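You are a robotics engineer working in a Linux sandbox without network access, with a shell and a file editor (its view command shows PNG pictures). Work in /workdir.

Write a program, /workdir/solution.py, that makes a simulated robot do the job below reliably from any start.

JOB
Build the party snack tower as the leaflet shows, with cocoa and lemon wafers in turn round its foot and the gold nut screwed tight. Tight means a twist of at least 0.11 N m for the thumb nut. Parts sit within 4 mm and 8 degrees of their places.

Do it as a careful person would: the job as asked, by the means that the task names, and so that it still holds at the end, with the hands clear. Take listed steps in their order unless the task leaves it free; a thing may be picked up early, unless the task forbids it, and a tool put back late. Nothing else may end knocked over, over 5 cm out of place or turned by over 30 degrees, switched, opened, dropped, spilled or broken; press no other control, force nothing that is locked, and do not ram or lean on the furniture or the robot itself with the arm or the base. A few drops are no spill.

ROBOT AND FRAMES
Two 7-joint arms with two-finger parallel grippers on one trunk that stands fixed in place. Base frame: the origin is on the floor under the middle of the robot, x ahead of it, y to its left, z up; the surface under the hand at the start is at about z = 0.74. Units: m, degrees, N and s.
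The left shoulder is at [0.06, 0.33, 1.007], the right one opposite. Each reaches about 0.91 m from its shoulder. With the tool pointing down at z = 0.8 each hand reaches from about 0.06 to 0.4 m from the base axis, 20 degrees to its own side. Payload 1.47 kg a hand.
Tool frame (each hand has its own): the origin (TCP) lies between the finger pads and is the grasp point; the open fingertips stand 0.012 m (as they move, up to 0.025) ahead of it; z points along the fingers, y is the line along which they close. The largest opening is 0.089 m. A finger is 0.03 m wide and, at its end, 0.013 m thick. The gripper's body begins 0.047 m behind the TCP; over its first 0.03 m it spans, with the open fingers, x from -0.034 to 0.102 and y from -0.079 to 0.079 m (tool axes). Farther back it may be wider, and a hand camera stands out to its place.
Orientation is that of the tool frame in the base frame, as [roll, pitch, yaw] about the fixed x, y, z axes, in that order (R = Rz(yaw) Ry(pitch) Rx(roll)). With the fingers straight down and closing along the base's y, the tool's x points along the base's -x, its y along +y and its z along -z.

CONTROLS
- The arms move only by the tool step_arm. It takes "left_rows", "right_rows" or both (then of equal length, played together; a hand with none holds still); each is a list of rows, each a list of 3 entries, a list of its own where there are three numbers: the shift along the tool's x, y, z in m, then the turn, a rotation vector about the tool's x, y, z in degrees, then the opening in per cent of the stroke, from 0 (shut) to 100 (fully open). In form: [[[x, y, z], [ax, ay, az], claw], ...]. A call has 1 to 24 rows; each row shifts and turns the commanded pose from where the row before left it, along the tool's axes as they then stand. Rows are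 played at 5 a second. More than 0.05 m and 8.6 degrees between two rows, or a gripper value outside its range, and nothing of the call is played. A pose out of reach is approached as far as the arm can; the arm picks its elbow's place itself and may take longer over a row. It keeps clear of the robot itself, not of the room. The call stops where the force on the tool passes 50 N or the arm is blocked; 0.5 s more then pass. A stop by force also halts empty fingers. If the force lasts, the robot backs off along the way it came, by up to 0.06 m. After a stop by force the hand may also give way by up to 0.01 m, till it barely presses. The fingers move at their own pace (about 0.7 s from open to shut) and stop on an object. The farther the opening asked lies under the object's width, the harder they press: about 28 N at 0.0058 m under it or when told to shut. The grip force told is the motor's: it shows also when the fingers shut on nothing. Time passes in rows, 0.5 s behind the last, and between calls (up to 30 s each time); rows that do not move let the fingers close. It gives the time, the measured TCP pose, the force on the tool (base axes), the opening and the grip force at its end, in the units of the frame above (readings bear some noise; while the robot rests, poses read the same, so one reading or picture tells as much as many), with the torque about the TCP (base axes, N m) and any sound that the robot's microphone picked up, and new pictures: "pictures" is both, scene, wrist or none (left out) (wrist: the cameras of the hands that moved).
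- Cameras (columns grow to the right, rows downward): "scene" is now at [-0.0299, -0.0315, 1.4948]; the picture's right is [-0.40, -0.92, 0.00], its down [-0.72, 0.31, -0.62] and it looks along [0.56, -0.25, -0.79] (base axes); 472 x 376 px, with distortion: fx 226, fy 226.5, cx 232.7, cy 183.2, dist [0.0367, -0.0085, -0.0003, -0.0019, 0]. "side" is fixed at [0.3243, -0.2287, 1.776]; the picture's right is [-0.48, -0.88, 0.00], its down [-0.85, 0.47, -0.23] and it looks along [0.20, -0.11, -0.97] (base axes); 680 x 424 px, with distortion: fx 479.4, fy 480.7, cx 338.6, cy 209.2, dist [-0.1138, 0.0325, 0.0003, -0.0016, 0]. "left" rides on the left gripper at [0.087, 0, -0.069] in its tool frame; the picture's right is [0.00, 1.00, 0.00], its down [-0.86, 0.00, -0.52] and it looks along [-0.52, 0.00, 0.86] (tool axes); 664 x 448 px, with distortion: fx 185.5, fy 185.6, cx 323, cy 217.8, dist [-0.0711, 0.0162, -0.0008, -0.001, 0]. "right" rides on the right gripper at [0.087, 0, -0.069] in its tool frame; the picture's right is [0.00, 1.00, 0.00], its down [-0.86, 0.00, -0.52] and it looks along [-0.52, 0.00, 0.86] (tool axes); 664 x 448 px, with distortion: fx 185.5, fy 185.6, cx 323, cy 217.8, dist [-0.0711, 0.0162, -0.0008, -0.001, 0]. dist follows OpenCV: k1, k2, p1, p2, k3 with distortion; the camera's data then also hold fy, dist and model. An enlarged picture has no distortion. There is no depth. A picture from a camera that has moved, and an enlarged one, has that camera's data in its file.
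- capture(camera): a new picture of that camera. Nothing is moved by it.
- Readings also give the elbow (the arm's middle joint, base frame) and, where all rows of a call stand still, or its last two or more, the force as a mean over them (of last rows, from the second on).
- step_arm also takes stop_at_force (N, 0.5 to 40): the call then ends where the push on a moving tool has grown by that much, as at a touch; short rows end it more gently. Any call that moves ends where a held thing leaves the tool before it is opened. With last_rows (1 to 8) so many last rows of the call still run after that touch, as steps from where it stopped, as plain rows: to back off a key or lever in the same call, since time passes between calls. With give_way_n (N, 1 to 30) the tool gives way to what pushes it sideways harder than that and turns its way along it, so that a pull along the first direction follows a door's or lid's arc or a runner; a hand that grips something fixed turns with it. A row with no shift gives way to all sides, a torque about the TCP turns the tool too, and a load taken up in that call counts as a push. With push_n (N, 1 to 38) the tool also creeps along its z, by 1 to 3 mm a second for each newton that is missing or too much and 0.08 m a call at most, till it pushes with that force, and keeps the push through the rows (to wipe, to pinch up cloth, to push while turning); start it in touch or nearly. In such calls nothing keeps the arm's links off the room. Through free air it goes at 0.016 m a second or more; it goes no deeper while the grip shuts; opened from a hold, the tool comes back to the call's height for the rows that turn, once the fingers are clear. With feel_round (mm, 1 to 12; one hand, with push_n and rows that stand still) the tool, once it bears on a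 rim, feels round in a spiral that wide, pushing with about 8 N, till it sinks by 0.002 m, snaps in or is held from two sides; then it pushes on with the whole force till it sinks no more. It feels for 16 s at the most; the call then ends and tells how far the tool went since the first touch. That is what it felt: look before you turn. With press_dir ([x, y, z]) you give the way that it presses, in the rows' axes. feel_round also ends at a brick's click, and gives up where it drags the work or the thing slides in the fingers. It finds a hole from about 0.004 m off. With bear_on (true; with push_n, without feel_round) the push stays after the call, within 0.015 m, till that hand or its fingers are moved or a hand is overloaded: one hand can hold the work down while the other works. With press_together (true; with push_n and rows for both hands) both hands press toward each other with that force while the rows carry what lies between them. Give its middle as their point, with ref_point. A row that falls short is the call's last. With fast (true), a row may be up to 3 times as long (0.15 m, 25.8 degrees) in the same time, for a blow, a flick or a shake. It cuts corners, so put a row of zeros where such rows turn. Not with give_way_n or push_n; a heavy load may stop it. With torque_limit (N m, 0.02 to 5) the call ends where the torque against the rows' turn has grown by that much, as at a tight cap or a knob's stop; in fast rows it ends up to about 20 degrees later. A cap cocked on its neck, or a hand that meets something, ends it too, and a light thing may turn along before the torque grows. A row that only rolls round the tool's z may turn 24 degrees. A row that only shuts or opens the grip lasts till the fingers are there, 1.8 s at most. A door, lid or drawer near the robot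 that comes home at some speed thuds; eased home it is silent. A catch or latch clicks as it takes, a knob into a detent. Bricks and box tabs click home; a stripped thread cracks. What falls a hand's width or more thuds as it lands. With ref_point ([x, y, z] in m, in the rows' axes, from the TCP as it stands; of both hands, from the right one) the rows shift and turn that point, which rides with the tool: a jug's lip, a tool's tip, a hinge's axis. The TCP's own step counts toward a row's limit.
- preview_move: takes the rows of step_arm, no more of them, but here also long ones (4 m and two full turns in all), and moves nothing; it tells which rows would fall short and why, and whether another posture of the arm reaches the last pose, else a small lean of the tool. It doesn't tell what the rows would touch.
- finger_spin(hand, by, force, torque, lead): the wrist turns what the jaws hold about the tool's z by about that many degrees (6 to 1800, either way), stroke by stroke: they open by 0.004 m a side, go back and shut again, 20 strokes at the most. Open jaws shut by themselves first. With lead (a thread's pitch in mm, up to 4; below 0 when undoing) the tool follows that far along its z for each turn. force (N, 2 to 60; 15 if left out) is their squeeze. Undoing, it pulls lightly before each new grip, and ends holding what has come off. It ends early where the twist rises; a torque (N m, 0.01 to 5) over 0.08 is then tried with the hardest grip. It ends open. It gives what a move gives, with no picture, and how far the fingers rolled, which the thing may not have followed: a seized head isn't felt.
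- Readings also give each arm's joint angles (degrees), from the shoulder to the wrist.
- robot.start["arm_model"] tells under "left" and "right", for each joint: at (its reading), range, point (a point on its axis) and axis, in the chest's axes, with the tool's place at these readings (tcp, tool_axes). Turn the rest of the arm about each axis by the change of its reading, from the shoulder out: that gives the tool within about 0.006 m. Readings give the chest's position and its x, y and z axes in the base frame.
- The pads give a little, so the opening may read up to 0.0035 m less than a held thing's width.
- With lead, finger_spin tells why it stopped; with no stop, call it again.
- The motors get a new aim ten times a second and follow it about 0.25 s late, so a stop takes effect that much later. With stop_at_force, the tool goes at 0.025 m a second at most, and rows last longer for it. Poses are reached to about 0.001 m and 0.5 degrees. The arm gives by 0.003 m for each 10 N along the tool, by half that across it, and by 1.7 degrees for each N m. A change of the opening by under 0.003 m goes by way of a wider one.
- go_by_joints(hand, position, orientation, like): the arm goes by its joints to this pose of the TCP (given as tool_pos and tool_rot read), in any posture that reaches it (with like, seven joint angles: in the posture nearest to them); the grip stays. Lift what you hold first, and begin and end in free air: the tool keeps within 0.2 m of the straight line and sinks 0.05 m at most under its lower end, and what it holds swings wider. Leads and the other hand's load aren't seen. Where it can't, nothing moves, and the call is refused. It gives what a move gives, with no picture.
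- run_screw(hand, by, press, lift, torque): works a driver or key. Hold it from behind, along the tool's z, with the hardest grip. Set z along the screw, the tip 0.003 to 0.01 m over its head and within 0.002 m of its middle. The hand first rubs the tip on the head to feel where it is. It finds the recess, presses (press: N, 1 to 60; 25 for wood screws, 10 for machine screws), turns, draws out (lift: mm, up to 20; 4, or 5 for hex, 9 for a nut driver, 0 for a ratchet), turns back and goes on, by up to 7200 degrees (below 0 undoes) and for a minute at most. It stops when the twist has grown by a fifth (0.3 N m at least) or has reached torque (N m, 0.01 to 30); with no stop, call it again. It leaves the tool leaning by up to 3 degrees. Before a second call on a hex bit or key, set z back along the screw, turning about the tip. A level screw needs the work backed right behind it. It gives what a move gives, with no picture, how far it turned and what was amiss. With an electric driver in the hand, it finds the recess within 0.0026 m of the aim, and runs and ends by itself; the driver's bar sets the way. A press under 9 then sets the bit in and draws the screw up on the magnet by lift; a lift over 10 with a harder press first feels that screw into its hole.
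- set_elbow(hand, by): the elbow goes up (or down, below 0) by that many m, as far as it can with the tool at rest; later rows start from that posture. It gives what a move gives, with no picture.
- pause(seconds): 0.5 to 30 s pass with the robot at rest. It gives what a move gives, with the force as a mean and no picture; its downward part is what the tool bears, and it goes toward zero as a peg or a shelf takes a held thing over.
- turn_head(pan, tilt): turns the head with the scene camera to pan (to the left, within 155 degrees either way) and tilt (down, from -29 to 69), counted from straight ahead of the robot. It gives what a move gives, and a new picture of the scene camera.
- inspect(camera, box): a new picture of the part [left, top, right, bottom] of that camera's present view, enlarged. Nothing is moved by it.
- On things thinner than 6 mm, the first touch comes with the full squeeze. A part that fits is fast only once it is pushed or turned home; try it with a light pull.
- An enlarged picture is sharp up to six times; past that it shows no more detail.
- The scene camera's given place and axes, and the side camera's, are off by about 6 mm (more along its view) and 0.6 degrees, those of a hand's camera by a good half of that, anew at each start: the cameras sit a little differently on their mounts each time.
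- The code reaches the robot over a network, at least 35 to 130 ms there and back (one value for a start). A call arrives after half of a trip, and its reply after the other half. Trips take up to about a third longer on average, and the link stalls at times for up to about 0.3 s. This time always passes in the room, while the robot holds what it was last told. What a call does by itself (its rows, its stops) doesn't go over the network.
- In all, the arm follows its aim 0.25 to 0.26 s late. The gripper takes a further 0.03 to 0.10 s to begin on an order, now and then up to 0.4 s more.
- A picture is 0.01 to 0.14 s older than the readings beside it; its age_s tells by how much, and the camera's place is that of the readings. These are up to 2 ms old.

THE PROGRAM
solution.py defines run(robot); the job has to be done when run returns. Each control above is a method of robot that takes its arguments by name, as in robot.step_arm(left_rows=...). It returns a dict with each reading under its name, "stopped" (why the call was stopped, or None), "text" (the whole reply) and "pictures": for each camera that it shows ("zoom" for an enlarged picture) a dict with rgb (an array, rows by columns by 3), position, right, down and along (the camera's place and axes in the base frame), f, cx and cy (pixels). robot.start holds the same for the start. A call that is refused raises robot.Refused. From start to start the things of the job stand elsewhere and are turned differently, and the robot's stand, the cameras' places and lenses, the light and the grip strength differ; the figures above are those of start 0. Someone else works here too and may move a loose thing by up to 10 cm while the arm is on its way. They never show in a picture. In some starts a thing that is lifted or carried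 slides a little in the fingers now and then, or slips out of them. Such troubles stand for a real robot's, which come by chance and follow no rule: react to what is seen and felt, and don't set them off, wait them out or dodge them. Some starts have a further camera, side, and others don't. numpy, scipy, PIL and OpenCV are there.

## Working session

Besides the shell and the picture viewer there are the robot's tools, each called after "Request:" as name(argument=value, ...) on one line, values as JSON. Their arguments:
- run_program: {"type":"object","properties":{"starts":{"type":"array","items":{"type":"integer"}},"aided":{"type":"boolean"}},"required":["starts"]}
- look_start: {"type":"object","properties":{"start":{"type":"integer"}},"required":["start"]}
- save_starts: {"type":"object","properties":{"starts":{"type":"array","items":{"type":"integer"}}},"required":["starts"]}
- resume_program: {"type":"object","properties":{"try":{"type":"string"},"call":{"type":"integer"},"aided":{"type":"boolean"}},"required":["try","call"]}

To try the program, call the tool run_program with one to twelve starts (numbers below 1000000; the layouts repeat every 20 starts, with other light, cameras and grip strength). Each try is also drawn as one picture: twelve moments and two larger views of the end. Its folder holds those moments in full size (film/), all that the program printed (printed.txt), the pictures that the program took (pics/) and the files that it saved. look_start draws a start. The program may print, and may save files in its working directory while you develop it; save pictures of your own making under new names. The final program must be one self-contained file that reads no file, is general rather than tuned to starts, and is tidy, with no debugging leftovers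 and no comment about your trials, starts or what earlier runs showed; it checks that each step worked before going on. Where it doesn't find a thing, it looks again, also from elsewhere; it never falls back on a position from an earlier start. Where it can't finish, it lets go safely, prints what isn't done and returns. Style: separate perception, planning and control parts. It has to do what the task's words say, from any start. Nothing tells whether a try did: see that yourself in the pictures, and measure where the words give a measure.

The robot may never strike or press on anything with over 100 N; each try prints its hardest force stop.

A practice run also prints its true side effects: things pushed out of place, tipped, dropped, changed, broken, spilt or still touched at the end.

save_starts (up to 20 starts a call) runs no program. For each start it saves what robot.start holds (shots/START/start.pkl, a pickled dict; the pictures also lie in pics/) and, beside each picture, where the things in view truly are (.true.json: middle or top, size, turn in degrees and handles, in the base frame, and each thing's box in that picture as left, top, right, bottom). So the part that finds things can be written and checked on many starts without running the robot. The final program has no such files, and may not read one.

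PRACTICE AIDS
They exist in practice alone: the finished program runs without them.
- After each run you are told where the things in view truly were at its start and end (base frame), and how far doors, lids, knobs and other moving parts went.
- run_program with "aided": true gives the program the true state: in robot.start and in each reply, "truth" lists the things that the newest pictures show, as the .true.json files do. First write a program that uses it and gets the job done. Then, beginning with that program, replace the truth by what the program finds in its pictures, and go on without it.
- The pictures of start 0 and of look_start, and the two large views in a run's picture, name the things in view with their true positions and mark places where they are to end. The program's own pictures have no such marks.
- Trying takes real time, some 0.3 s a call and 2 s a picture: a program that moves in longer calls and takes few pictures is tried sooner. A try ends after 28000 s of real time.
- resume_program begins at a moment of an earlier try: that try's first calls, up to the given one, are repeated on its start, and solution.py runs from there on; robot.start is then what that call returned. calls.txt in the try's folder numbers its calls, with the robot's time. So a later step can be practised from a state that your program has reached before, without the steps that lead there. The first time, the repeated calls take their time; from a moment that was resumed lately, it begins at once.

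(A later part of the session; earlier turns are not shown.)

```bash
cd /workdir; cat src/d_planning.py src/e_control.py
```

```text
# ======================================================================================================
# Planning
# ======================================================================================================

class Mishap(Exception):
    """A step did not go as planned."""


class Kinematics:
    """Forward and inverse kinematics of one arm, with the elbow kept upright."""
    WRIST = 0.247
    LOW, HIGH = np.array([[-140, -105, -90, 16, -120, 8, -173], [140, 105, 90, 178, 120, 160, 173]])

    def __init__(self, start, side):
        model = start["arm_model"][side]
        chest = shift(*start["chest position"])
        chest[:3, :3] = np.array(start["chest axes"]).T
        self.readings = np.radians(model["at"])
        self.points = carry(chest, np.array(model["point"]))
        self.axes = unit(np.array(model["axis"]) @ chest[:3, :3].T)
        self.tool = chest @ pose_of(model["tcp"], np.array(model["tool_axes"]).T)
        self.shoulder = self.points[0]

    def forward(self, joints):
        """Tool poses, and each joint's point and axis, for rows of joint angles in radians."""
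        pose, points, axes = np.tile(np.eye(4), (len(joints), 1, 1)), [], []
        for point, axis, angles in zip(self.points, self.axes, (joints - self.readings).T[..., None, None]):
            points.append(pose[:, :3, :3] @ point + pose[:, :3, 3])
            axes.append(pose[:, :3, :3] @ axis)
            cross, link = np.cross(np.eye(3), axis), np.tile(np.eye(4), (len(joints), 1, 1))
            link[:, :3, :3] += np.sin(angles) * cross + (1 - np.cos(angles)) * (cross @ cross)
            link[:, :3, 3] = point - link[:, :3, :3] @ point
            pose = pose @ link
        return pose @ self.tool, np.stack(points, 1), np.stack(axes, 1)

    def solve(self, tools):
        """Joint angles for a stack of tool poses, and by how many degrees each stays inside the easy range."""
        goal, along, free = tools[:, :3, 3], tools[:, :3, 2], [0, 1, 3, 4, 5]
        wrist = goal - self.WRIST * along - self.shoulder
        joints = np.tile(np.radians([0.0, 10, 0, 90, 0, 70, 0]), (len(tools), 1))
        joints[:, 0] = np.arctan2(wrist[:, 1], wrist[:, 0]) * np.sign(self.axes[0, 2])
        for _ in range(18):
            pose, points, axes = self.forward(joints)
            error = np.c_[goal - pose[:, :3, 3], 0.3 * (along - pose[:, :3, 2])]
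            slopes = np.concatenate([np.cross(axes[:, free], pose[:, None, :3, 3] - points[:, free]),
                                     0.3 * np.cross(axes[:, free], pose[:, None, :3, 2])], 2)
            step = np.linalg.solve(slopes @ slopes.swapaxes(1, 2) + 1e-4 * np.eye(5), slopes @ error[..., None])[..., 0]
            joints[:, free] += step / np.maximum(1, np.abs(step).max(1, keepdims=True) / 0.35)
        have, want = pose[:, :3, 0], tools[:, :3, 0]
        joints[:, 6] = np.arctan2((np.cross(have, want) * axes[:, 6]).sum(1), (have * want).sum(1))
        margin = np.minimum(np.degrees(joints) - self.LOW, self.HIGH - np.degrees(joints)).min(1)
        return joints, np.where(np.linalg.norm(error, axis=1) < 0.001, margin, -90.0)

    def first_reached(self, tools):
        """The first of the tool poses that the arm reaches with ease."""
        tools = np.array(tools)
        reached = np.flatnonzero(self.solve(tools)[1] > 1)
        if not len(reached):
            raise Mishap("a place is out of reach")
        return tools[reached[0]]


class Terrain:
    """The heights of all that stands on the table, widened by each of a row of safety margins.

    What is clear of it at one pose is clear all the way straight up from there.
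    """

    def __init__(self, scene, parts, chart, widenings, ground):
        backdrop = scene.backdrop[scene.chart.index(chart.low + chart.cell * np.indices(chart.size).transpose(1, 2, 0))]
        heights = np.where(backdrop > 0, scene.table + backdrop, ground).astype(np.float32)
        for part in parts:
            points = carry(part.pose, part.shape.cloud)
            points = points[np.argsort(points[:, 2])]
            cells = chart.index(points)
            heights[cells] = np.maximum(heights[cells], points[:, 2])
        self.chart, self.layers = chart, {}
        for count in range(1, max(widenings) + 1):
            heights = cv2.dilate(heights, cv2.getStructuringElement(cv2.MORPH_CROSS if count % 2 == 0 else cv2.MORPH_RECT, (3, 3)))
            if count in widenings:
                self.layers[count * chart.cell] = heights + count * chart.cell

    def clearance(self, poses, points):
        """For each pose, the widest margin that the points keep."""
        world = carry(poses.astype(np.float32), points.astype(np.float32))
        cells, result = self.chart.index(world), np.zeros(len(poses))
        for margin, heights in self.layers.items():
            result[(world[..., 2] > heights[cells]).all(1)] = margin
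        return result


class Grip:
    """A way to take a part.

    The fingers close across `width`, and reach `lead` past the point about which the hand leans. They stay above
    `floor` in the part's frame. A grip that is not `final` only serves to stand the part somewhere handier.
    """

    def __init__(self, width, point, yaw=0, leans=(0, 15, 30, 45, 60, 90), lead=0.01, floor=-1.0, final=True, cost=0):
        self.width, self.floor, self.final, self.cost = width, floor, final, cost
        self.wide, self.loose = width + 0.013, max(width + 0.007 * (width > 0.005), 0.006)
        self.tools = np.array([shift(*point) @ pointing_down(yaw, lean) @ shift(0, 0, lead - fingertip(width))
                               for lean in sorted({*leans, *(-lean for lean in leans)})])


def collar_grips(collar, lean):
    point = (0, collar.corners[:, 1].max() - 0.001, collar.height - 0.008)
    return [Grip(0.002, point, yaw, leans, lead=0, final=leans == (lean,))
            for yaw in (0, 180) for leans in ((lean,), (15 - 15 * (lean > 0), 35))]


WAFER_GRIPS = [Grip(0.04, (0, 0.008, 0.08), 90), Grip(0.04, (0, -0.008, 0.08), 90),
               Grip(0.02, (0, 0, 0.08), final=False)]
GRIPS = {
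    POST: [Grip(0.024, (0, 0, 0.1185)), Grip(0.0277, (0, 0, 0.1185), 90, (45, 60, 90), cost=10)],
    COCOA: WAFER_GRIPS,
    LEMON: WAFER_GRIPS,
    LARGE_COLLAR: collar_grips(LARGE_COLLAR, 19),
    TIER: [Grip(0.032, (0, 0, 0.0187), yaw, (0, 12), lead=0, floor=0.0187) for yaw in (0, 30)],
    NUT: [Grip(0.03, (0, 0, 0.025), leans=(0,), lead=0.008),
          Grip(0.03, (0, 0, 0.025), leans=(20, 45, 60, 90, 135), lead=0.008, final=False)],
    ROLL: [Grip(0.02, (0, 0, 0.059))],
    SMALL_COLLAR: collar_grips(SMALL_COLLAR, 0),
    STAR: [Grip(0.008, (0, 0, 0.065)), Grip(0.0453, (0, 0, 0.069), 90, (45, 60, 90), lead=0.005, cost=10)],
}


class Load(Part):
    """A part in the fingers: its pose in the tool's frame, where it came from, and the tries made to fit it."""

    def __init__(self, part, tool, grip):
        super().__init__(part.shape, inverse(tool) @ part.pose)
        self.origin, self.grip, self.tries = part.pose, grip, 0


def hand_points(opening, load=None):
    skin = hand_model(round(1000 * opening))[1]
    return skin if load is None else np.r_[skin, carry(load.pose, load.shape.edges[:, :3])]


def finger_bearing(load):
    """In which direction from a held collar's middle the ends of the fingers are."""
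    finger = inverse(load.pose) @ [0, 0, fingertip(0) - 0.012, 1]
    return np.degrees(np.arctan2(finger[1], finger[0]))


def slot_spins(slot, load):
    """Turns of the part about its axis that are as good as the slot's own pose."""
    if slot.shape in COLLARS:
        return BASE.spins() @ turn(Z, -finger_bearing(load))
    return BASE.spins() if slot.shape is STAR else slot.shape.spins()


class Planner:
    """Chooses grips, places and ways through the air for one arm."""

    def __init__(self, kinematics, scene):
        self.kinematics, self.scene, self.failed = kinematics, scene, []

    def site(self, centre, parts):
        chart = Chart(centre[:2] - 0.3, centre[:2] + 0.3, 0.0015)
        near = [part for part in parts if np.linalg.norm(part.middle - centre) < 0.45]
        return Terrain(self.scene, near, chart, (1, 2, 3, 5, 8, 13), 0.0)

    def strain(self, tools, opening, terrain, lift=0.1):
        """How awkward each tool pose is; infinite where the hand has no room or cannot come straight down."""
        costs = np.full(len(tools), np.inf)
        level = np.flatnonzero((tilt(tools) > 117) & (np.abs(tools[:, 2, 1]) < 0.4))
        if len(level):
            tools = tools[level]
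            column = np.concatenate([raised(tools, height) for height in (0, lift, lift + 0.07)])
            margins = self.kinematics.solve(column)[1].reshape(3, -1)
            ease, room = margins[:2].min(0), terrain.clearance(tools, hand_points(opening))
            cost = (0.04 / np.maximum(room, 1e-4) + 0.4 * np.maximum(0, 15 - ease) + 4 * (margins[2] < 2)
                    + (180 - tilt(tools)) / 8)
            for pose in self.failed:
                cost += 25 * (np.abs((tools - pose) * [1, 1, 1, 10]).max((1, 2)) < 0.15)
            costs[level] = np.where((room > 0) & (ease > 3), cost, np.inf)
        return costs

    def has_room(self, part, tool, opening):
        terrain = self.site(part.middle, self.scene.parts(but=part))
        return np.isfinite(self.strain(tool[None], opening, terrain)[0])

    def takes(self, part):
        """For each grip and lean, the easiest way to take the part: (cost, tool pose, load)."""
        terrain, options = self.site(part.middle, self.scene.parts(but=part)), []
        for grip in GRIPS[part.shape]:
            tools = (part.pose @ part.shape.spins() @ grip.tools[:, None]).reshape(-1, 4, 4)
            tips = np.array([[x, y, fingertip(grip.width)] for x in (-0.015, 0.015) for y in (-0.02, 0.02)])
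            floor = max(self.scene.table + 0.002, part.pose[2, 3] + grip.floor)
            rises = np.maximum(0, floor - carry(tools, tips)[..., 2].min(1))
            tools[:, 2, 3] += rises
            costs = self.strain(tools, grip.wide, terrain) + grip.cost + 200 * rises + np.where(rises > 0.019, np.inf, 0)
            for cost, row in zip(costs.reshape(len(grip.tools), -1), tools.reshape(len(grip.tools), -1, 4, 4)):
                if np.isfinite(cost.min()):
                    tool = row[cost.argmin()]
                    options.append((cost.min(), tool, Load(part, tool, grip)))
        return sorted(options, key=lambda option: option[0])

    def fittings(self, loads, slots):
        """Yields for each load the easiest way to set it into one of the slots: (cost, slot, spin)."""
        tower = self.scene.tower
        terrain = self.site(tower.pose[:3, 3], self.scene.loose if slots[0].shape in COLLARS else self.scene.parts())
        for load in loads:
            ways = [(slot, spin) for slot in slots if slot.shape is load.shape for spin in slot_spins(slot, load)]
            if not (ways and load.grip.final):
                yield np.inf, None, None
                continue
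            tools = np.array([tower.place_of(slot) @ spin @ inverse(load.pose) for slot, spin in ways])
            tools = raised(tools, 0.04 * (load.shape is LARGE_COLLAR))
            costs = self.strain(tools, load.grip.loose, terrain, ways[0][0].over + 0.04)
            yield costs.min(), *ways[costs.argmin()]

    def fitting(self, load, slots):
        return next(self.fittings([load], slots))

    def free_spots(self, shape, but):
        """Places on bare wood with room round them, near the tower and within easy reach."""
        chart, free = self.scene.chart, np.uint8(self.scene.bare & (self.scene.backdrop == 0))
        if but is not None:
            free[chart.index(carry(but.pose, but.shape.cloud))] = 1
        for part in self.scene.parts(but):
            free[chart.index(carry(part.pose, part.shape.cloud))] = 0
        radius = np.linalg.norm(shape.corners[:, :2], axis=1).max()
        room = cv2.distanceTransform(free, cv2.DIST_L2, 5) * chart.cell - radius
        places = chart.low + chart.cell * np.indices(chart.size).transpose(1, 2, 0)
        reach = np.linalg.norm(places - self.kinematics.shoulder[:2], axis=-1)
        score = np.where(room > 0.015, 1 + 4 * np.minimum(room, 0.07) - np.abs(reach - 0.5), 0).astype(np.float32)
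        return [shift(*chart.place(*cell), self.scene.table) for cell in peaks(score, 4)]

    def standings(self, loads, rest, but=None):
        """For each load, the easiest way to put it on the table in the given rest: (cost, the part's pose)."""
        found = [(np.inf, None)] * len(loads)
        if loads[0].shape is STAR and tilt(rest) < 1:
            return found
        for spot in self.free_spots(loads[0].shape, but):
            terrain = self.site(spot[:3, 3], self.scene.parts(but))
            poses = np.array([spot @ turn(Z, yaw) @ rest for yaw in range(0, 360, 30)])
            for index, load in enumerate(loads):
                costs = self.strain(poses @ inverse(load.pose), load.grip.wide, terrain)
                found[index] = min(found[index], (costs.min(), poses[costs.argmin()]), key=lambda way: way[0])
        return found

    def choose(self, parts, slots):
        """The part to take next, the tool's pose for it and the load that results.

        Where no grip leads straight into a slot, one is chosen with which the part can be stood on the table.
        """
        options = {part: self.takes(part)[:10] for part in parts}
        ways = sorted(((cost, part, tool, load) for part in parts for cost, tool, load in options[part]),
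                      key=lambda way: way[0])
        least, best = np.inf, None
        for (cost, *way), fitting in zip(ways, self.fittings([way[3] for way in ways], slots)):
            if cost + fitting[0] < least:
                least, best = cost + fitting[0], way
            if least < cost + 6:
                break
        if best:
            return best
        for index, part in itertools.product(range(2), parts):
            if options[part] and index < len(part.shape.rests):
                stands = self.standings([load for _, _, load in options[part]], part.shape.rests[index], part)
                totals = [option[0] + stand[0] for option, stand in zip(options[part], stands)]
                if np.isfinite(totals).any():
                    return (part, *options[part][int(np.argmin(totals))][1:])
        raise Mishap(f"there is no way to take the {parts[0].shape.name}")

    def route(self, start, goal, points):
        """Poses that lead up from the start, across by the joints, and to a place straight above the goal."""
        scene, lifts = self.scene, np.array([0, 0.025, 0.05, 0.08, 0.11, 0.15, 0.19, 0.24, 0.3])
        chart = Chart(scene.chart.low, scene.chart.place(*scene.chart.size), 0.005)
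        terrain = Terrain(scene, scene.parts(), chart, (1, 2, 5), scene.table)

        def stops(poses, costs):
            joints, margins = self.kinematics.solve(np.array(poses))
            return [stop for stop, margin in zip(zip(costs, poses, joints), margins) if margin > -3]

        def room(first, second):
            count = 4 + int(np.degrees(np.abs(second - first) * [3, 3, 3, 3, 2, 2, 1]).max() / 8)
            return terrain.clearance(self.kinematics.forward(np.linspace(first, second, count))[0], points).min()

        ups, downs = (stops([raised(pose, lift) for lift in lifts], lifts) for pose in (start, goal))
        middle = (start[:3, 3] + goal[:3, 3] + self.kinematics.shoulder) / 3 + 0.1 * X
        vias = stops([shift(*middle[:2], scene.table + height) @ pointing_down(180, 10) for height in (0.3, 0.42)], (0.4, 0.5))
        routes = [(up, down) for up in ups for down in downs] + list(itertools.product(ups, vias, downs))
        legs = functools.cache(lambda first, second: room(np.array(first), np.array(second)))
        for margin in (0.02, 0.009, 0.004):
            for way in sorted(routes, key=lambda way: sum(stop[0] for stop in way)):
                if all(legs(tuple(a[2]), tuple(b[2])) > margin for a, b in zip(way, way[1:])):
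                    return [stop[1] for stop in way]
        raise Mishap("there is no clear way through the air")


# ======================================================================================================
# Control
# ======================================================================================================

class Arm:
    """One arm with its gripper and its camera."""
    STROKE = 0.0888

    def __init__(self, robot, side):
        self.robot, self.side, self.readings = robot, side, dict(robot.start)
        self.kinematics, self.camera = Kinematics(robot.start, side), Camera()
        self.lens = robot.start["pictures"][side]
        self.mount = inverse(self.pose) @ camera_pose(self.lens)
        self.aim, self.width, self.load = self.pose, self.STROKE, None

    def call(self, control, **arguments):
        try:
            reply = getattr(self.robot, control)(**arguments)
        except self.robot.Refused as refusal:
            self.aim = self.pose
            raise Mishap(f"{control} was refused: {refusal}") from refusal
        self.readings.update(reply)
        return reply

    def reading(self, name):
        return self.readings[f"{self.side}_{name}"]

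    @property
    def pose(self):
        return pose_of(self.reading("tool_pos"),
                       Rotation.from_euler("xyz", self.reading("tool_rot"), degrees=True).as_matrix())

    def check_load(self):
        if self.load is not None:
            opening, width = self.reading("opening"), self.load.grip.width
            if not max(0.0012, width - 0.006) < opening < width + 0.006:
                name, self.load = self.load.shape.name, None
                raise Mishap(f"the {name} is not in the fingers")

    def play(self, path, **options):
        """Plays one row for each pose of the path; tells whether the arm went all the way."""
        for first in range(0, len(path), 24):
            rows = []
            for pose in path[first:first + 24]:
                rows.append([(inverse(self.aim) @ pose)[:3, 3].tolist(), rotation_between(self.aim, pose).tolist(),
                             float(np.clip(100 * self.width / self.STROKE, 0, 100))])
                self.aim = pose
            stopped = self.call("step_arm", **{f"{self.side}_rows": rows}, pictures="none", **options)["stopped"]
            if stopped or "push_n" in options or distance(self.aim, self.pose) > 0.006:
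                self.aim = self.pose
            self.check_load()
            if stopped:
                return False
        return True

    def glide(self, goal, stride=0.012, **options):
        """Goes along a straight line; tells whether the arm got there."""
        count = int(max(distance(self.aim, goal) / stride, np.linalg.norm(rotation_between(self.aim, goal)) / 4)) + 1
        return self.play([blend(self.aim, goal, (k + 1) / count) for k in range(count)], **options)

    def feel_to(self, goal, force=6, stride=0.005):
        """Goes slowly along a straight line and stops at a touch; tells whether the arm got there."""
        return self.glide(goal, stride, stop_at_force=force)

    def rest(self):
        """Lets the arm come to rest, and counts the next move from where it then is."""
        self.call("pause", seconds=0.5)
        self.aim = self.pose
        self.check_load()

    def settle(self, goal):
        """Takes out what is left of the tool's error at a goal close by."""
        for _ in range(2):
            self.rest()
            if np.linalg.norm((self.aim - goal)[:2, 3]) < 0.0008:
                break
            self.glide(goal, 0.002)

    def swing(self, goal, splits=2):
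        """Goes by the joints; a way that is refused as a whole is gone in halves."""
        joints = self.kinematics.solve(goal[None])[0]
        angles = Rotation.from_matrix(goal[:3, :3]).as_euler("xyz", degrees=True)
        try:
            stopped = self.call("go_by_joints", hand=self.side, position=goal[:3, 3].tolist(),
                                orientation=angles.tolist(), like=np.degrees(joints[0]).tolist())["stopped"]
        except Mishap:
            if not splits:
                raise
            middle = self.kinematics.forward((self.kinematics.solve(self.pose[None])[0] + joints) / 2)[0][0]
            self.swing(middle, splits - 1)
            self.swing(goal, splits - 1)
            return
        self.aim = self.pose if stopped else goal
        self.check_load()
        if stopped:
            raise Mishap(f"the arm stopped on its way: {stopped}")

    def spin(self, degrees, opening):
        """Spins what the fingers hold down a thread, and leaves them open; tells whether the twist rose."""
        stopped = self.call("finger_spin", hand=self.side, by=degrees, lead=THREAD_PITCH, torque=0.07)["stopped"]
        self.aim, self.width = self.pose, opening
        return bool(stopped)

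    def unwind(self, goal):
        """Rolls the hand back towards the middle of the wrist's range, on the axis of a goal close by."""
        roll = (self.reading("joint angles")[6] + 30) * np.sign(self.kinematics.axes[6] @ self.kinematics.tool[:3, 2])
        start = goal @ turn(Z, heading(inverse(goal) @ self.aim))
        self.play([start @ turn(Z, -angle) for angle in np.linspace(0, roll, 2 + int(abs(roll) / 8))])

    def twist(self):
        """The torque with which the fingers turn what they hold clockwise, seen from above."""
        self.call("pause", seconds=0.5)
        return self.reading("ft_torque")[2]

    def set_fingers(self, width):
        if width != self.width:
            self.width = width
            self.play([self.aim])

    def let_go(self):
        width, self.load = self.load.grip.loose, None
        self.set_fingers(width)

    def look(self, points):
        """A view, enlarged as far as it still holds the points."""
        self.rest()
        size = np.array(self.lens["rgb"].shape[1::-1])
        local = carry(inverse(self.pose @ self.mount), points)
        pixels = self.lens["f"] * local[:, :2] / np.maximum(local[:, 2:], 0.02) + [self.lens["cx"], self.lens["cy"]]
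        low, high = pixels.min(0).clip(0, size), pixels.max(0).clip(0, size)
        half = size * np.clip(((high - low + 20) / size).max(), 0.42, 0.7) / 2
        middle = ((low + high) / 2).clip(half, size - half)
        box = [int(value) for value in np.r_[middle - half, middle + half]]
        picture = self.call("inspect", camera=self.side, box=box)["pictures"]["zoom"]
        return View(picture, self.camera, Part(hand_model(round(1000 * self.reading("opening")))[0], self.pose))
```

```bash
cd /workdir; cat src/f_job.py
```

```text
# ======================================================================================================
# The job
# ======================================================================================================

PARKED = shift(0.3, 0.3, 1.08) @ pointing_down(90)
FIRST_LOOKOUTS = [(0.42, -0.2), (0.42, 0.05), (0.42, -0.5), (0.62, -0.2), (0.62, 0.05), (0.62, -0.5)]
# Places to look from, counted from the base: the usual ones, then others for what those do not show.
LOOKOUTS = [(0, 0.22), (0.2, 0.22), (0.2, -0.02), (0.2, -0.26), (0.2, -0.48), (0, -0.48), (0, -0.26), (0, -0.02)]
SPARE_LOOKOUTS = [(0.1, 0.1), (0.1, -0.14), (0.1, -0.37), (0.1, -0.62), (0.3, -0.4), (0.3, -0.14), (-0.1, -0.3),
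                  (-0.1, 0.1)]
# Shifts along the tool's x and y with which a part that does not go in is tried again; x is the less sure.
PECKS = np.array([(0, 0), (2, 0), (-2, 0), (0, 2), (0, -2), (4, 0), (-4, 0), (2, 2), (2, -2), (-2, -2), (-2, 2), (-6, 0),
                  (6, 0)]) / 1000
# The twist in N m to which the nut is tightened, with a good margin over what the job asks.
TIGHT = 0.2
PATIENCE = 8


def box(centre, low, high):
    """The corners of a box, given from a centre."""
    return centre + np.array(list(itertools.product(*zip(low, high))))


class Builder:
    """Carries out the leaflet's steps with the right arm, and checks each one."""

    def __init__(self, robot):
        self.arm, self.idle_arm = Arm(robot, "right"), Arm(robot, "left")
        self.scene, self.steps = Scene(), leaflet_steps()
        self.planner = Planner(self.arm.kinematics, self.scene)
        self.unsure, self.tight, self.vain_searches = False, False, 0

    def open_slots(self, slots=None):
        return [slot for slot in slots or itertools.chain(*self.steps) if slot not in self.scene.tower.filled]

    def wanted(self):
        return [HOLDER] + [slot.shape for slot in self.open_slots()]

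    # ---- Moving and looking ----

    def travel(self, goal):
        arm = self.arm
        way = self.planner.route(arm.aim, goal, hand_points(arm.reading("opening"), arm.load))
        if distance(way[0], arm.aim) > 0.001 and not arm.glide(way[0]):
            raise Mishap("the hand was held back on its way up")
        for pose in way[1:]:
            arm.swing(pose)
        if distance(way[-1], goal) > 0.001 and not arm.feel_to(goal, 8):
            raise Mishap("the hand met something on its way down")

    def rise(self, height):
        """Lifts the hand straight up, by the height or as far as it reaches."""
        lifts = [raised(self.arm.aim, lift) for lift in np.linspace(height, 0, 8)]
        self.arm.glide(self.arm.kinematics.first_reached(lifts), 0.008)

    def view_from(self, lookout, points):
        """A view of the points from a tool pose in free air, with the fingers opened out of the way."""
        self.travel(lookout)
        self.arm.set_fingers(Arm.STROKE)
        return self.arm.look(points)

    def overlook(self, spot):
        """A view of the table round a spot, from high above it."""
        spot, tool = np.r_[spot, self.scene.table], pointing_down(180, 20)
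        tool = shift(*spot + 0.38 * Z - (tool @ self.arm.mount)[:3, 3]) @ tool
        inward = unit((self.arm.kinematics.shoulder - spot) * [1, 1, 0])
        lookout = self.arm.kinematics.first_reached([shift(*0.02 * k * inward) @ tool for k in range(20)])
        return self.view_from(lookout, box(spot, (-0.2, -0.36, 0), (0.29, 0.36, 0)))

    def circle(self, height, yaws, aside=0.0):
        """Views of the tower from each side that the hand can get to."""
        centre, views = self.scene.tower.pose[:3, 3], []
        points = box(centre, (-0.1, -0.1, 0), (0.1, 0.1, self.scene.tower.top - centre[2]))
        for yaw in yaws:
            lookout = shift(*centre + height * Z) @ pointing_down(yaw) @ shift(aside)
            with contextlib.suppress(Mishap):
                views.append(self.view_from(self.arm.kinematics.first_reached([lookout]), points))
        return views

    def calibrate(self, views):
        base = Part(BASE, self.scene.tower.pose)
        calibrate(self.arm.camera, base, views, self.scene.loose)
        self.scene.tower.pose, self.scene.table = base.pose, base.pose[2, 3]

    def survey(self):
        """Finds the base, calibrates the camera on it, and finds everything else."""
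        scene, views = self.scene, []
        self.idle_arm.swing(PARKED)
        for spot in FIRST_LOOKOUTS:
            views.append(self.overlook(spot))
            if scene.tower.search(views, scene.chart, scene.table, []):
                break
        else:
            raise Mishap("the base is not to be found")
        close = self.circle(0.235, (60, 180, 300))
        views += [self.overlook(scene.tower.pose[:2, 3] + offset) for offset in LOOKOUTS]
        self.calibrate(close + closest_views(views, scene.tower.pose[:3, 3], 5))
        scene.map_table(views)
        self.unsure = bool(scene.take_stock(views, self.wanted()))
        if scene.having(POST):
            close += self.circle(0.13, (60, 180, 300))
            self.calibrate(close + closest_views(views, scene.tower.pose[:3, 3], 5))

    def look_round(self, step):
        """Finds again whatever has moved or fallen: first near the hand, then all over the table."""
        scene, views = self.scene, []
        centre, hand = scene.tower.pose[:2, 3], self.arm.pose[:2, 3]
        if np.linalg.norm(hand - centre) < 0.13:
            self.audit(step)
        spots = sorted(centre + LOOKOUTS, key=lambda spot: np.linalg.norm(spot - hand)) + list(centre + SPARE_LOOKOUTS)
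        for count, spot in enumerate(spots, 1):
            views.append(self.overlook(spot))
            if count in (2, 4, 8, 12, 16):
                near = closest_views(views, scene.tower.pose[:3, 3], 3)
                tower_seen = not near or scene.follow_tower(near)
                if not scene.take_stock(views[-8:], self.wanted()) and tower_seen:
                    break
        else:
            self.vain_searches += 1
        self.unsure = False

    def audit(self, slots):
        """Looks at the tower from all round, and notes which of the slots are filled as they should be."""
        scene, tower = self.scene, self.scene.tower
        views = self.circle(max(tower.top - scene.table, 0.17) + 0.06, (300, 180, 60), 0.07)
        if not scene.follow_tower(views):
            raise Mishap("the tower is not to be seen")
        for slot in slots:
            self.note(slot, *scene.examine(slot, views))

    def note(self, slot, part, seated):
        """Books a slot as filled or open; a part that sits badly counts as loose again."""
        scene = self.scene
        scene.tower.filled = [other for other in scene.tower.filled if other is not slot] + [slot] * seated
        if part is not None:
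            scene.loose = [other for other in scene.loose if not overlap(other, part)] + [part] * (not seated)

    # ---- Handling ----

    def pick(self, slots):
        """Takes up a part for one of the slots."""
        arm, scene = self.arm, self.scene
        parts = [part for part in scene.loose if any(part.shape is slot.shape for slot in slots)]
        if not parts:
            raise Mishap(f"no {slots[0].shape.name} is to be found")
        part, tool, load = self.planner.choose(parts, slots)
        self.planner.failed.append(tool)
        top = max(carry(part.pose, part.shape.corners)[:, 2].max() + 0.05, scene.table + 0.135)
        hover = arm.kinematics.first_reached([raised(tool, lift) for lift in np.linspace(top - tool[2, 3], 0.04, 6)])
        self.travel(hover)
        arm.set_fingers(load.grip.wide)
        view = arm.look(box(part.middle, (-0.1, -0.1, -0.04), (0.1, 0.1, 0.04)))
        near = [other for other in scene.loose if np.linalg.norm(other.middle - part.middle) < 0.2]
        if not scene.check(near, [view]):
            raise Mishap("things have been moved")
        tool, load.origin = part.pose @ inverse(load.pose), part.pose
        if not self.planner.has_room(part, tool, load.grip.wide):
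            return
        arm.glide(raised(tool, hover[2, 3] - tool[2, 3]), 0.003)
        if not arm.feel_to(tool) and distance(arm.pose, tool) > 0.003:
            raise Mishap(f"the hand met something on its way to the {part.shape.name}")
        arm.set_fingers(0)
        scene.loose.remove(part)
        load.pose = shift(*(inverse(arm.pose) @ tool)[:3, 3] * [1, 0, 1]) @ load.pose
        arm.load = load
        arm.check_load()
        self.planner.failed.pop()

    def look_with_load(self, points):
        """A view of the points and of the load, whose place in the fingers is measured anew."""
        arm = self.arm
        view = arm.look(np.r_[points, carry(arm.pose @ arm.load.pose, arm.load.shape.corners)])
        follow_load(arm.load, view, self.scene.parts())
        return view

    def put_down(self):
        """Sets the load on a free spot of the table, upright if it can be, or else where it came from."""
        arm, load = self.arm, self.arm.load
        stands = (self.planner.standings([load], rest)[0] for rest in load.shape.rests[:2])
        place = next((pose for cost, pose in stands if np.isfinite(cost)), load.origin)
        self.travel(raised(place, 0.04) @ inverse(load.pose))
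        self.look_with_load(place[None, :3, 3])
        arm.glide(raised(place, 0.035) @ inverse(load.pose), 0.004)
        arm.feel_to(raised(place, -0.004) @ inverse(load.pose), 4, 0.003)
        arm.let_go()
        self.scene.loose.append(Part(load.shape, place))
        self.rise(0.05)

    def line_up(self, slots):
        """Brings the load just over a slot, measuring the tower on the way; gives the slot and the load's seat."""
        arm, scene, tower, load = self.arm, self.scene, self.scene.tower, self.arm.load
        views = []
        for close in (False, True):
            cost, slot, spin = self.planner.fitting(load, slots)
            if np.isinf(cost):
                raise Mishap(f"there is no room to set the {load.shape.name} in")
            seat = tower.place_of(slot) @ spin
            if close:
                goal = seat @ shift(0, 0, slot.over) @ inverse(load.pose)
                points = box(seat[:3, 3], (-0.06, -0.06, 0), (0.06, 0.06, 0.03))
            else:
                tool = raised(seat, max(tower.top, scene.table + 0.1) + 0.03 - seat[2, 3]) @ inverse(load.pose)
                back = -unit(tool[:3, 0] * [1, 1, 0])
                goal = arm.kinematics.first_reached([shift(*way * back - drop * Z) @ tool for drop in (0, 0.015)
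                                                     for way in (0.08, 0.06, 0.04, 0.02, 0, -0.04)])
                points = box(tower.pose[:3, 3], (-0.1, -0.1, 0), (0.1, 0.1, tower.top - scene.table))
            self.travel(goal)
            views.append(self.look_with_load(points))
            if not scene.follow_tower(views):
                raise Mishap("the tower is not to be seen")
        return slot, tower.place_of(slot) @ spin

    def insert(self, slot, seat):
        """Lowers the load into the slot, trying a little to each side if it meets the rim; tells whether it is in."""
        arm = self.arm
        across = unit(arm.aim[:3, 1] * [1, 1, 0])

        def tool(height, aside=(0, 0)):
            return shift(*aside[0] * np.cross(across, Z) + aside[1] * across) @ seat @ shift(0, 0, height) @ inverse(arm.load.pose)
        height = slot.depth + 0.004
        arm.glide(tool(slot.over), 0.003)
        if not arm.feel_to(tool(height), 5):
            return False
        arm.settle(tool(height))
        for count, aside in enumerate(PECKS):
            if count:
                arm.feel_to(tool(height, aside), 5, 0.001)
            arm.feel_to(tool(-0.002, aside), 5, 0.003)
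            height = (inverse(seat) @ arm.pose @ arm.load.pose)[2, 3]
            if height < slot.play:
                return True
            height += 0.004
            arm.glide(raised(arm.aim, 0.004), 0.002)
        return False

    def lower_round_wafers(self, slot, seat):
        """Lowers the large collar, off centre until the inner finger is past the wafers' tops; tells whether it went."""
        arm = self.arm
        outward = (seat @ turn(Z, finger_bearing(arm.load)))[:3, 0]

        def tool(height, aside):
            return shift(*aside * outward + height * Z) @ seat @ inverse(arm.load.pose)
        arm.glide(tool(slot.over, 0.0053), 0.003)
        arm.settle(tool(slot.over, 0.0053))
        for height, aside in ((0.055, 0.0053), (0.042, 0.0008)):
            if not arm.feel_to(tool(height, aside), 3, 0.002):
                arm.glide(raised(arm.aim, 0.001))
                break
        return (inverse(seat) @ arm.pose @ arm.load.pose)[2, 3] < slot.play

    def screw_down(self, seat):
        """Spins the nut down its thread and tightens it; the hand ends open round it. Tells whether it is tight."""
        arm = self.arm
        home, opening, arm.load = seat @ inverse(arm.load.pose), arm.load.grip.wide, None
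        for _ in range(6):
            stopped = arm.spin(720, opening)
            lift = 0.0005 if stopped else max(0.0005, arm.pose[2, 3] - home[2, 3] - 0.001)
            arm.unwind(raised(home, lift))
            if stopped and self.tighten(opening):
                return True
        return False

    def tighten(self, opening):
        """Turns the nut in small steps, pressing so that the tower cannot turn along; tells whether it is tight.

        The post and the tier turn along to the end of their play; they are brought back to its middle.
        """
        arm, felt, sunk = self.arm, [0.0, 0.0], 0.0
        arm.set_fingers(0)
        while len(felt) < 30 and np.mean(felt[-2:]) < TIGHT:
            sink = 0.0012 * (arm.reading("wrist_force")[2] < 5 and sunk < 0.006)
            sunk += sink
            if not arm.play([raised(arm.aim, -sink) @ turn(Z, 4 if felt[-1] < 0.1 else 2)]):
                raise Mishap("the hand was held back at the nut")
            felt.append(arm.twist())
        for _ in range(5):
            arm.play([arm.aim @ turn(Z, -1.2)])
            if arm.twist() < 0.05:
                break
        arm.play([raised(arm.aim, min(sunk, 0.002))])
        arm.play([arm.aim @ turn(Z, -3)])
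        arm.set_fingers(opening)
        return np.mean(felt[-2:]) >= TIGHT

    def place(self, slots):
        """Sets the load into one of the slots and checks that it sits there."""
        arm, scene, load = self.arm, self.scene, self.arm.load
        load.tries += 1
        slot, seat = slots[0], scene.tower.place_of(slots[0])
        if not (load.shape is NUT and np.linalg.norm((seat - load.origin)[:2, 3]) < 0.004):
            slot, seat = self.line_up(slots)
            if not (self.lower_round_wafers if load.shape is LARGE_COLLAR else self.insert)(slot, seat):
                self.planner.failed.append(seat @ inverse(load.pose))
                raise Mishap(f"the {load.shape.name} does not go in")
        if load.shape is STAR:
            slot.pose = inverse(scene.tower.pose @ scene.tower.lean) @ seat
        if load.shape is NUT:
            self.tight = self.screw_down(seat)
        else:
            arm.let_go()
        self.rise(0.11 if load.shape is LARGE_COLLAR else 0.07)
        view = arm.look(box(seat[:3, 3], (-0.09, -0.09, 0), (0.09, 0.09, load.shape.height)))
        scene.tower.filled.append(slot)
        if not (scene.follow_tower([view]) and scene.examine(slot, [view])[1]):
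            self.audit([slot])
        if load.shape is NUT and not self.tight:
            self.note(slot, scene.examine(slot, [view])[0], False)
        if slot not in scene.tower.filled:
            raise Mishap(f"the {load.shape.name} does not sit right")

    # ---- The whole job ----

    def advance(self, step):
        """One move towards finishing the step."""
        load, slots = self.arm.load, self.open_slots(step)
        if load is None:
            self.look_round(step) if self.unsure else self.pick(slots)
        elif load.tries < 2 and np.isfinite(self.planner.fitting(load, slots)[0]):
            self.place(slots)
        else:
            self.put_down()

    def build(self, step):
        """Finishes a step, in spite of a few mishaps."""
        mishaps = 0
        for _ in range(8 * (PATIENCE + len(step))):
            if not self.open_slots(step):
                return
            try:
                self.advance(step)
            except Mishap as mishap:
                print(f"Mishap: {mishap}.")
                mishaps, self.unsure = mishaps + 1, True
                if mishaps > PATIENCE + len(step) or self.vain_searches > 2:
                    break
        raise Mishap(f"the step with the {step[0].shape.name} does not come off")

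    def finish(self):
        """Builds all steps, looks the tower over, and makes good what is then found amiss on top of it."""
        for _ in range(2):
            for step in self.steps:
                self.build(step)
            self.audit(list(itertools.chain(*self.steps[-3:])))
            if not self.open_slots():
                return

    def withdraw(self):
        """Lets go of anything still held and takes the hand clear of the tower."""
        if self.arm.load is not None:
            self.put_down()
        self.overlook(self.scene.tower.pose[:2, 3] + (0, -0.26))

    def report(self):
        missing = collections.Counter(slot.shape.name for slot in self.open_slots())
        undone = [f"{count} x {name} not in place" for name, count in missing.items()]
        undone += ["nut not tight"] * (not self.tight)
        print("Not done: " + ", ".join(undone) + "." if undone else "The tower is built and its nut is tight.")


def run(robot):
    builder = Builder(robot)
    try:
        builder.survey()
        builder.finish()
    except Mishap as mishap:
        print(f"Giving up: {mishap}.")
    try:
        builder.withdraw()
    except Mishap as mishap:
        print(f"The hand could not be taken clear: {mishap}.")
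    builder.report()
```

```bash
cd /workdir; cat src/z_debug.py; cat tools/build.py; cat tools/ed.py; cat runs/022_start26/printed.txt | tail -20
```

```text
# ---------------- development only ----------------
import pickle, time, os, traceback, json
class D:
    n = 0; log = None; views = []; b = None; t = 0
CFG = json.load(open('/workdir/dev/cfg.json'))
SH = {s.name: s for s in SOUGHT + (BASE,)}
def say(*a): print(*a, file=D.log, flush=True)
def pp(p): return '(%.1f %.1f %.1f y%.1f t%.1f)' % (*(1000 * p[:3, 3]), heading(p), tilt(p))
def mm(v): return '[' + ' '.join('%.1f' % (1000 * x) for x in v) + ']'
def dg(v): return '[' + ' '.join('%.1f' % x for x in v) + ']'
def wrap(owner, name):
    def deco(f):
        old = getattr(owner, name) if owner else globals()[name]
        new = lambda *a, **k: f(old, *a, **k)
        setattr(owner, name, new) if owner else globals().__setitem__(name, new)
    return deco
@wrap(Arm, 'call')
def _(old, self, control, **k):
    try: r = old(self, control, **k)
    except Mishap as m: say('REFUSED', str(m)[:150], np.round(k.get('like', 0)), self.reading('joint angles')); raise
    D.n += 1; D.t = r.get('time', D.t)
    extra = ' | '.join(l[:110] for l in r['text'].split('\n') if not l.startswith(('left_', 'right_', 'chest', 'head', 'time', 'right joints', 'left joints')) and 'as was asked' not in l)
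    if control != 'inspect':
        say('  #%d t%.0f %s%s z%.4f e%s r%s F%s Tz%.2f w%.4f %s%s' % (D.n, D.t, control[:5], len(k.get('right_rows', [])) or '', self.pose[2, 3], mm((self.pose - (self.aim if control != 'go_by_joints' else shift(*k['position'])))[:3, 3]), dg(rotation_between(self.aim, self.pose)) if control != 'go_by_joints' else '', self.reading('wrist_force'), self.reading('ft_torque')[2], self.reading('opening'), 'J7 %.0f ' % self.reading('joint angles')[6] * (control == 'finger_spin') + 'STOP ' * bool(r['stopped']), extra))
    else: D.pic = r['pictures']['zoom']
    return r
@wrap(Arm, 'look')
def _(old, self, points):
    v = old(self, points); v.rgb = D.pic['rgb']; v.n = D.n
    ok, buf = cv2.imencode('.png', v.rgb)
    pickle.dump(dict(n=D.n, png=buf, pic={k: x for k, x in D.pic.items() if k != 'rgb'}, tool=self.pose, opening=self.reading('opening'), state=state(D.b, False)), open('v/%04d.pkl' % D.n, 'wb'))
    say('  look #%d f%.0f' % (D.n, v.focal)); return v
def overlay(views, parts, tag):
    for v in views:
        im = cv2.resize(v.rgb, None, fx=1.5, fy=1.5, interpolation=cv2.INTER_CUBIC); keep, v.load = v.load, []
        for t in traces(parts + keep, [v], []):
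            for u in t.pixels: cv2.circle(im, (int((u[0] * 1.5 + .25) * 16), int((u[1] * 1.5 + .25) * 16)), 13, (0, 255, 0), -1, cv2.LINE_AA, 4)
        v.load = keep
        cv2.imwrite('o/%04d_%s.jpg' % (v.n, tag), im[..., ::-1], [1, 88])
def sc(x): return '--' if x is None else '%d' % (100 * x)
@wrap(None, 'fit_guesses')
def _(old, shape, *a, **k):
    f = old(shape, *a, **k); say('   fits', shape.name, ' '.join(sc(x) for x, _ in f[:9]), pp(f[0][1].pose) if f else ''); return f
@wrap(None, 'calibrate')
def _(old, cam, base, views, others):
    old(cam, base, views, others); say('CAL', len(views), mm(cam.correction[:3, 3]), np.round(rotation_between(np.eye(4), cam.correction), 2), pp(base.pose))
@wrap(None, 'follow_load')
def _(old, load, view, others):
    before = load.pose; s = old(load, view, others); m = np.zeros((1, 3))
    say('   load', sc(s), 'moved', mm((carry(load.pose, m) - carry(before, m))[0]), dg(rotation_between(inverse(before), inverse(load.pose)))); return s
@wrap(Tower, 'follow')
def _(old, self, views, others):
    before = self.pose.copy(); s = old(self, views, others)
    say('   tower', sc(s), pp(self.pose), 'moved', mm((self.pose - before)[:3, 3]), 'lean', dg(rotation_between(np.eye(4), self.lean))); return s
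@wrap(Scene, 'follow_tower')
def _(old, self, views):
    r = old(self, views); overlay(views[-1:], self.tower.parts, 'tower'); return r
@wrap(Scene, 'follow')
def _(old, self, part, views):
    before = part.middle; s = old(self, part, views); D.line.append('%s:%s(%.1f)' % (part.shape.name[:3], sc(s), 1000 * np.linalg.norm(part.middle - before))); return s
@wrap(Scene, 'check')
def _(old, self, parts, views):
    D.line = []; r = old(self, parts, views); say('   check', ' '.join(D.line))
    if len(views) == 1: overlay(views, self.parts(), 'check')
    return r
@wrap(Scene, 'take_stock')
def _(old, self, views, wanted):
    r = old(self, views, wanted); say('STOCK missing', [s.name for s in r]); overlay(views, self.parts(), 'stock'); return r
@wrap(Scene, 'examine')
def _(old, self, slot, views):
    p, ok = old(self, slot, views)
    if p is not None:
        e = inverse(self.tower.place_of(slot)) @ p.pose; m = slot.shape.middle
        say('EXAM', slot.shape.name, ok, mm(carry(e, m[None])[0] - m), 'tilt %.1f' % tilt(e))
    else: say('EXAM', slot.shape.name, 'not seen')
    return p, ok
@wrap(Planner, 'choose')
def _(old, self, parts, slots):
    t = time.process_time(); part, tool, load = old(self, parts, slots)
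    say('PICK', part.shape.name, pp(part.pose), 'tool', pp(tool), 'w', load.grip.width, load.grip.final, '%.1fs' % (time.process_time() - t)); return part, tool, load
@wrap(Builder, 'line_up')
def _(old, self, slots):
    slot, seat = old(self, slots); say('SEAT', pp(seat), 'tool', pp(seat @ inverse(self.arm.load.pose))); return slot, seat
for _name in ('insert', 'lower_round_wafers'):
    @wrap(Builder, _name)
    def _(old, self, slot, seat):
        n = D.n; r = old(self, slot, seat); say('INSERT', slot.shape.name, r, 'calls', D.n - n, mm((inverse(seat) @ self.arm.pose @ self.arm.load.pose)[:3, 3])); return r
def state(b, full=True):
    s, a = b.scene, b.arm; slots = sum(b.steps, []); L = a.load
    d = dict(n=D.n, table=s.table, pose=s.tower.pose.copy(), lean=s.tower.lean, filled=[slots.index(x) for x in s.tower.filled], loose=[(p.shape.name, p.pose) for p in s.loose], corr=a.camera.correction, wood=a.camera.wood, width=a.width, aim=a.aim, unsure=b.unsure, tight=b.tight,
             load=L and (L.shape.name, L.pose, L.origin, GRIPS[L.shape].index(L.grip), L.tries))
    if full: d.update(bare=np.packbits(s.bare), backdrop=s.backdrop.astype(np.float16), readings={k: v for k, v in a.readings.items() if k not in ('pictures',)})
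    return d
def restore(b, d):
    s, a = b.scene, b.arm; slots = sum(b.steps, [])
    s.table, s.tower.pose, s.tower.lean, s.tower.filled = d['table'], d['pose'], d['lean'], [slots[i] for i in d['filled']]
    s.loose = [Part(SH[n], p) for n, p in d['loose']]; a.camera.correction, a.camera.wood, a.width, a.aim, b.unsure, b.tight = d['corr'], d['wood'], d['width'], d['aim'], d['unsure'], d['tight']
    a.load = None
    if d['load']:
        n, pose, origin, g, tries = d['load']; a.load = Load(Part(SH[n], origin), np.eye(4), GRIPS[SH[n]][g]); a.load.pose, a.load.tries = pose, tries
    if 'bare' in d:
        s.bare = np.unpackbits(d['bare'])[:s.bare.size].reshape(s.bare.shape) > 0; s.backdrop = d['backdrop'].astype(np.float32); a.readings = d['readings']
@wrap(Builder, 'advance')
def _(old, self, step):
    pickle.dump(state(self), open('s/%04d.pkl' % D.n, 'wb')); say('STATE', D.n, 't%.0f' % D.t)
    try: old(self, step)
    except Mishap as m: say('MISHAP #%d' % D.n, m); raise
def run(robot):
    D.log = open('log.txt', 'w')
    for d in 'vos': os.makedirs(d, exist_ok=True)
    resumed = robot.start['time'] > 1
    if resumed: robot.start = pickle.load(open('/workdir/runs/%s/start.pkl' % CFG['run'], 'rb'))
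    pickle.dump(dict(robot.start), open('start.pkl', 'wb'))
    D.b = b = Builder(robot)
    try:
        try:
            if resumed:
                restore(b, pickle.load(open('/workdir/runs/%s/s/%04d.pkl' % (CFG['run'], CFG['call']), 'rb'))); D.n = CFG['call']
            else: b.survey()
            pickle.dump(state(b), open('s/%04d.pkl' % D.n, 'wb'))
            if CFG.get('exp'): exec(open('/workdir/dev/' + CFG['exp']).read(), dict(globals(), b=b)); return say('END')
            if 'steps' in CFG:
                for step in b.steps[:CFG['steps']]: b.build(step)
            else: b.finish()
        except Mishap as m: print('Giving up', m); say('GIVEUP', m)
        b.withdraw()
        b.report() if CFG.get('steps', 99) > 8 else 0
    except Exception:
        say(traceback.format_exc()); print(traceback.format_exc()[-400:])
    say('END t%.0f' % D.t)
import sys,glob,os
os.chdir('/workdir')
def source(debug=False,upto='z'):
    return ''.join(open(f).read() for f in sorted(glob.glob('src/*.py')) if (debug or not f.endswith('z_debug.py')) and os.path.basename(f)[0]<=upto)
if __name__=='__main__':
    open('solution.py','w').write(source('debug' in sys.argv))
    print(len(open('solution.py').readlines()),'lines')
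A,B,C,P,K,J,ZD=['/workdir/src/'+n+'.py' for n in 'a_geometry b_shapes c_perception d_planning e_control f_job z_debug'.split()]
def sub(path, old, new):
    s=open(path).read()
    assert s.count(old)==1, (path, old, s.count(old))
    open(path,'w').write(s.replace(old,new))
def between(path, first, last, new):
    "replaces from the start of `first` up to the start of `last` (None: end of file)"
    s=open(path).read(); assert s.count(first)==1,(first,s.count(first)); a=s.index(first); b=len(s) if last is None else s.index(last,a+1)
    open(path,'w').write(s[:a]+new+s[b:])
Mishap: there is no room to set the cocoa wafer in.
The tower is built and its nut is tight.
```

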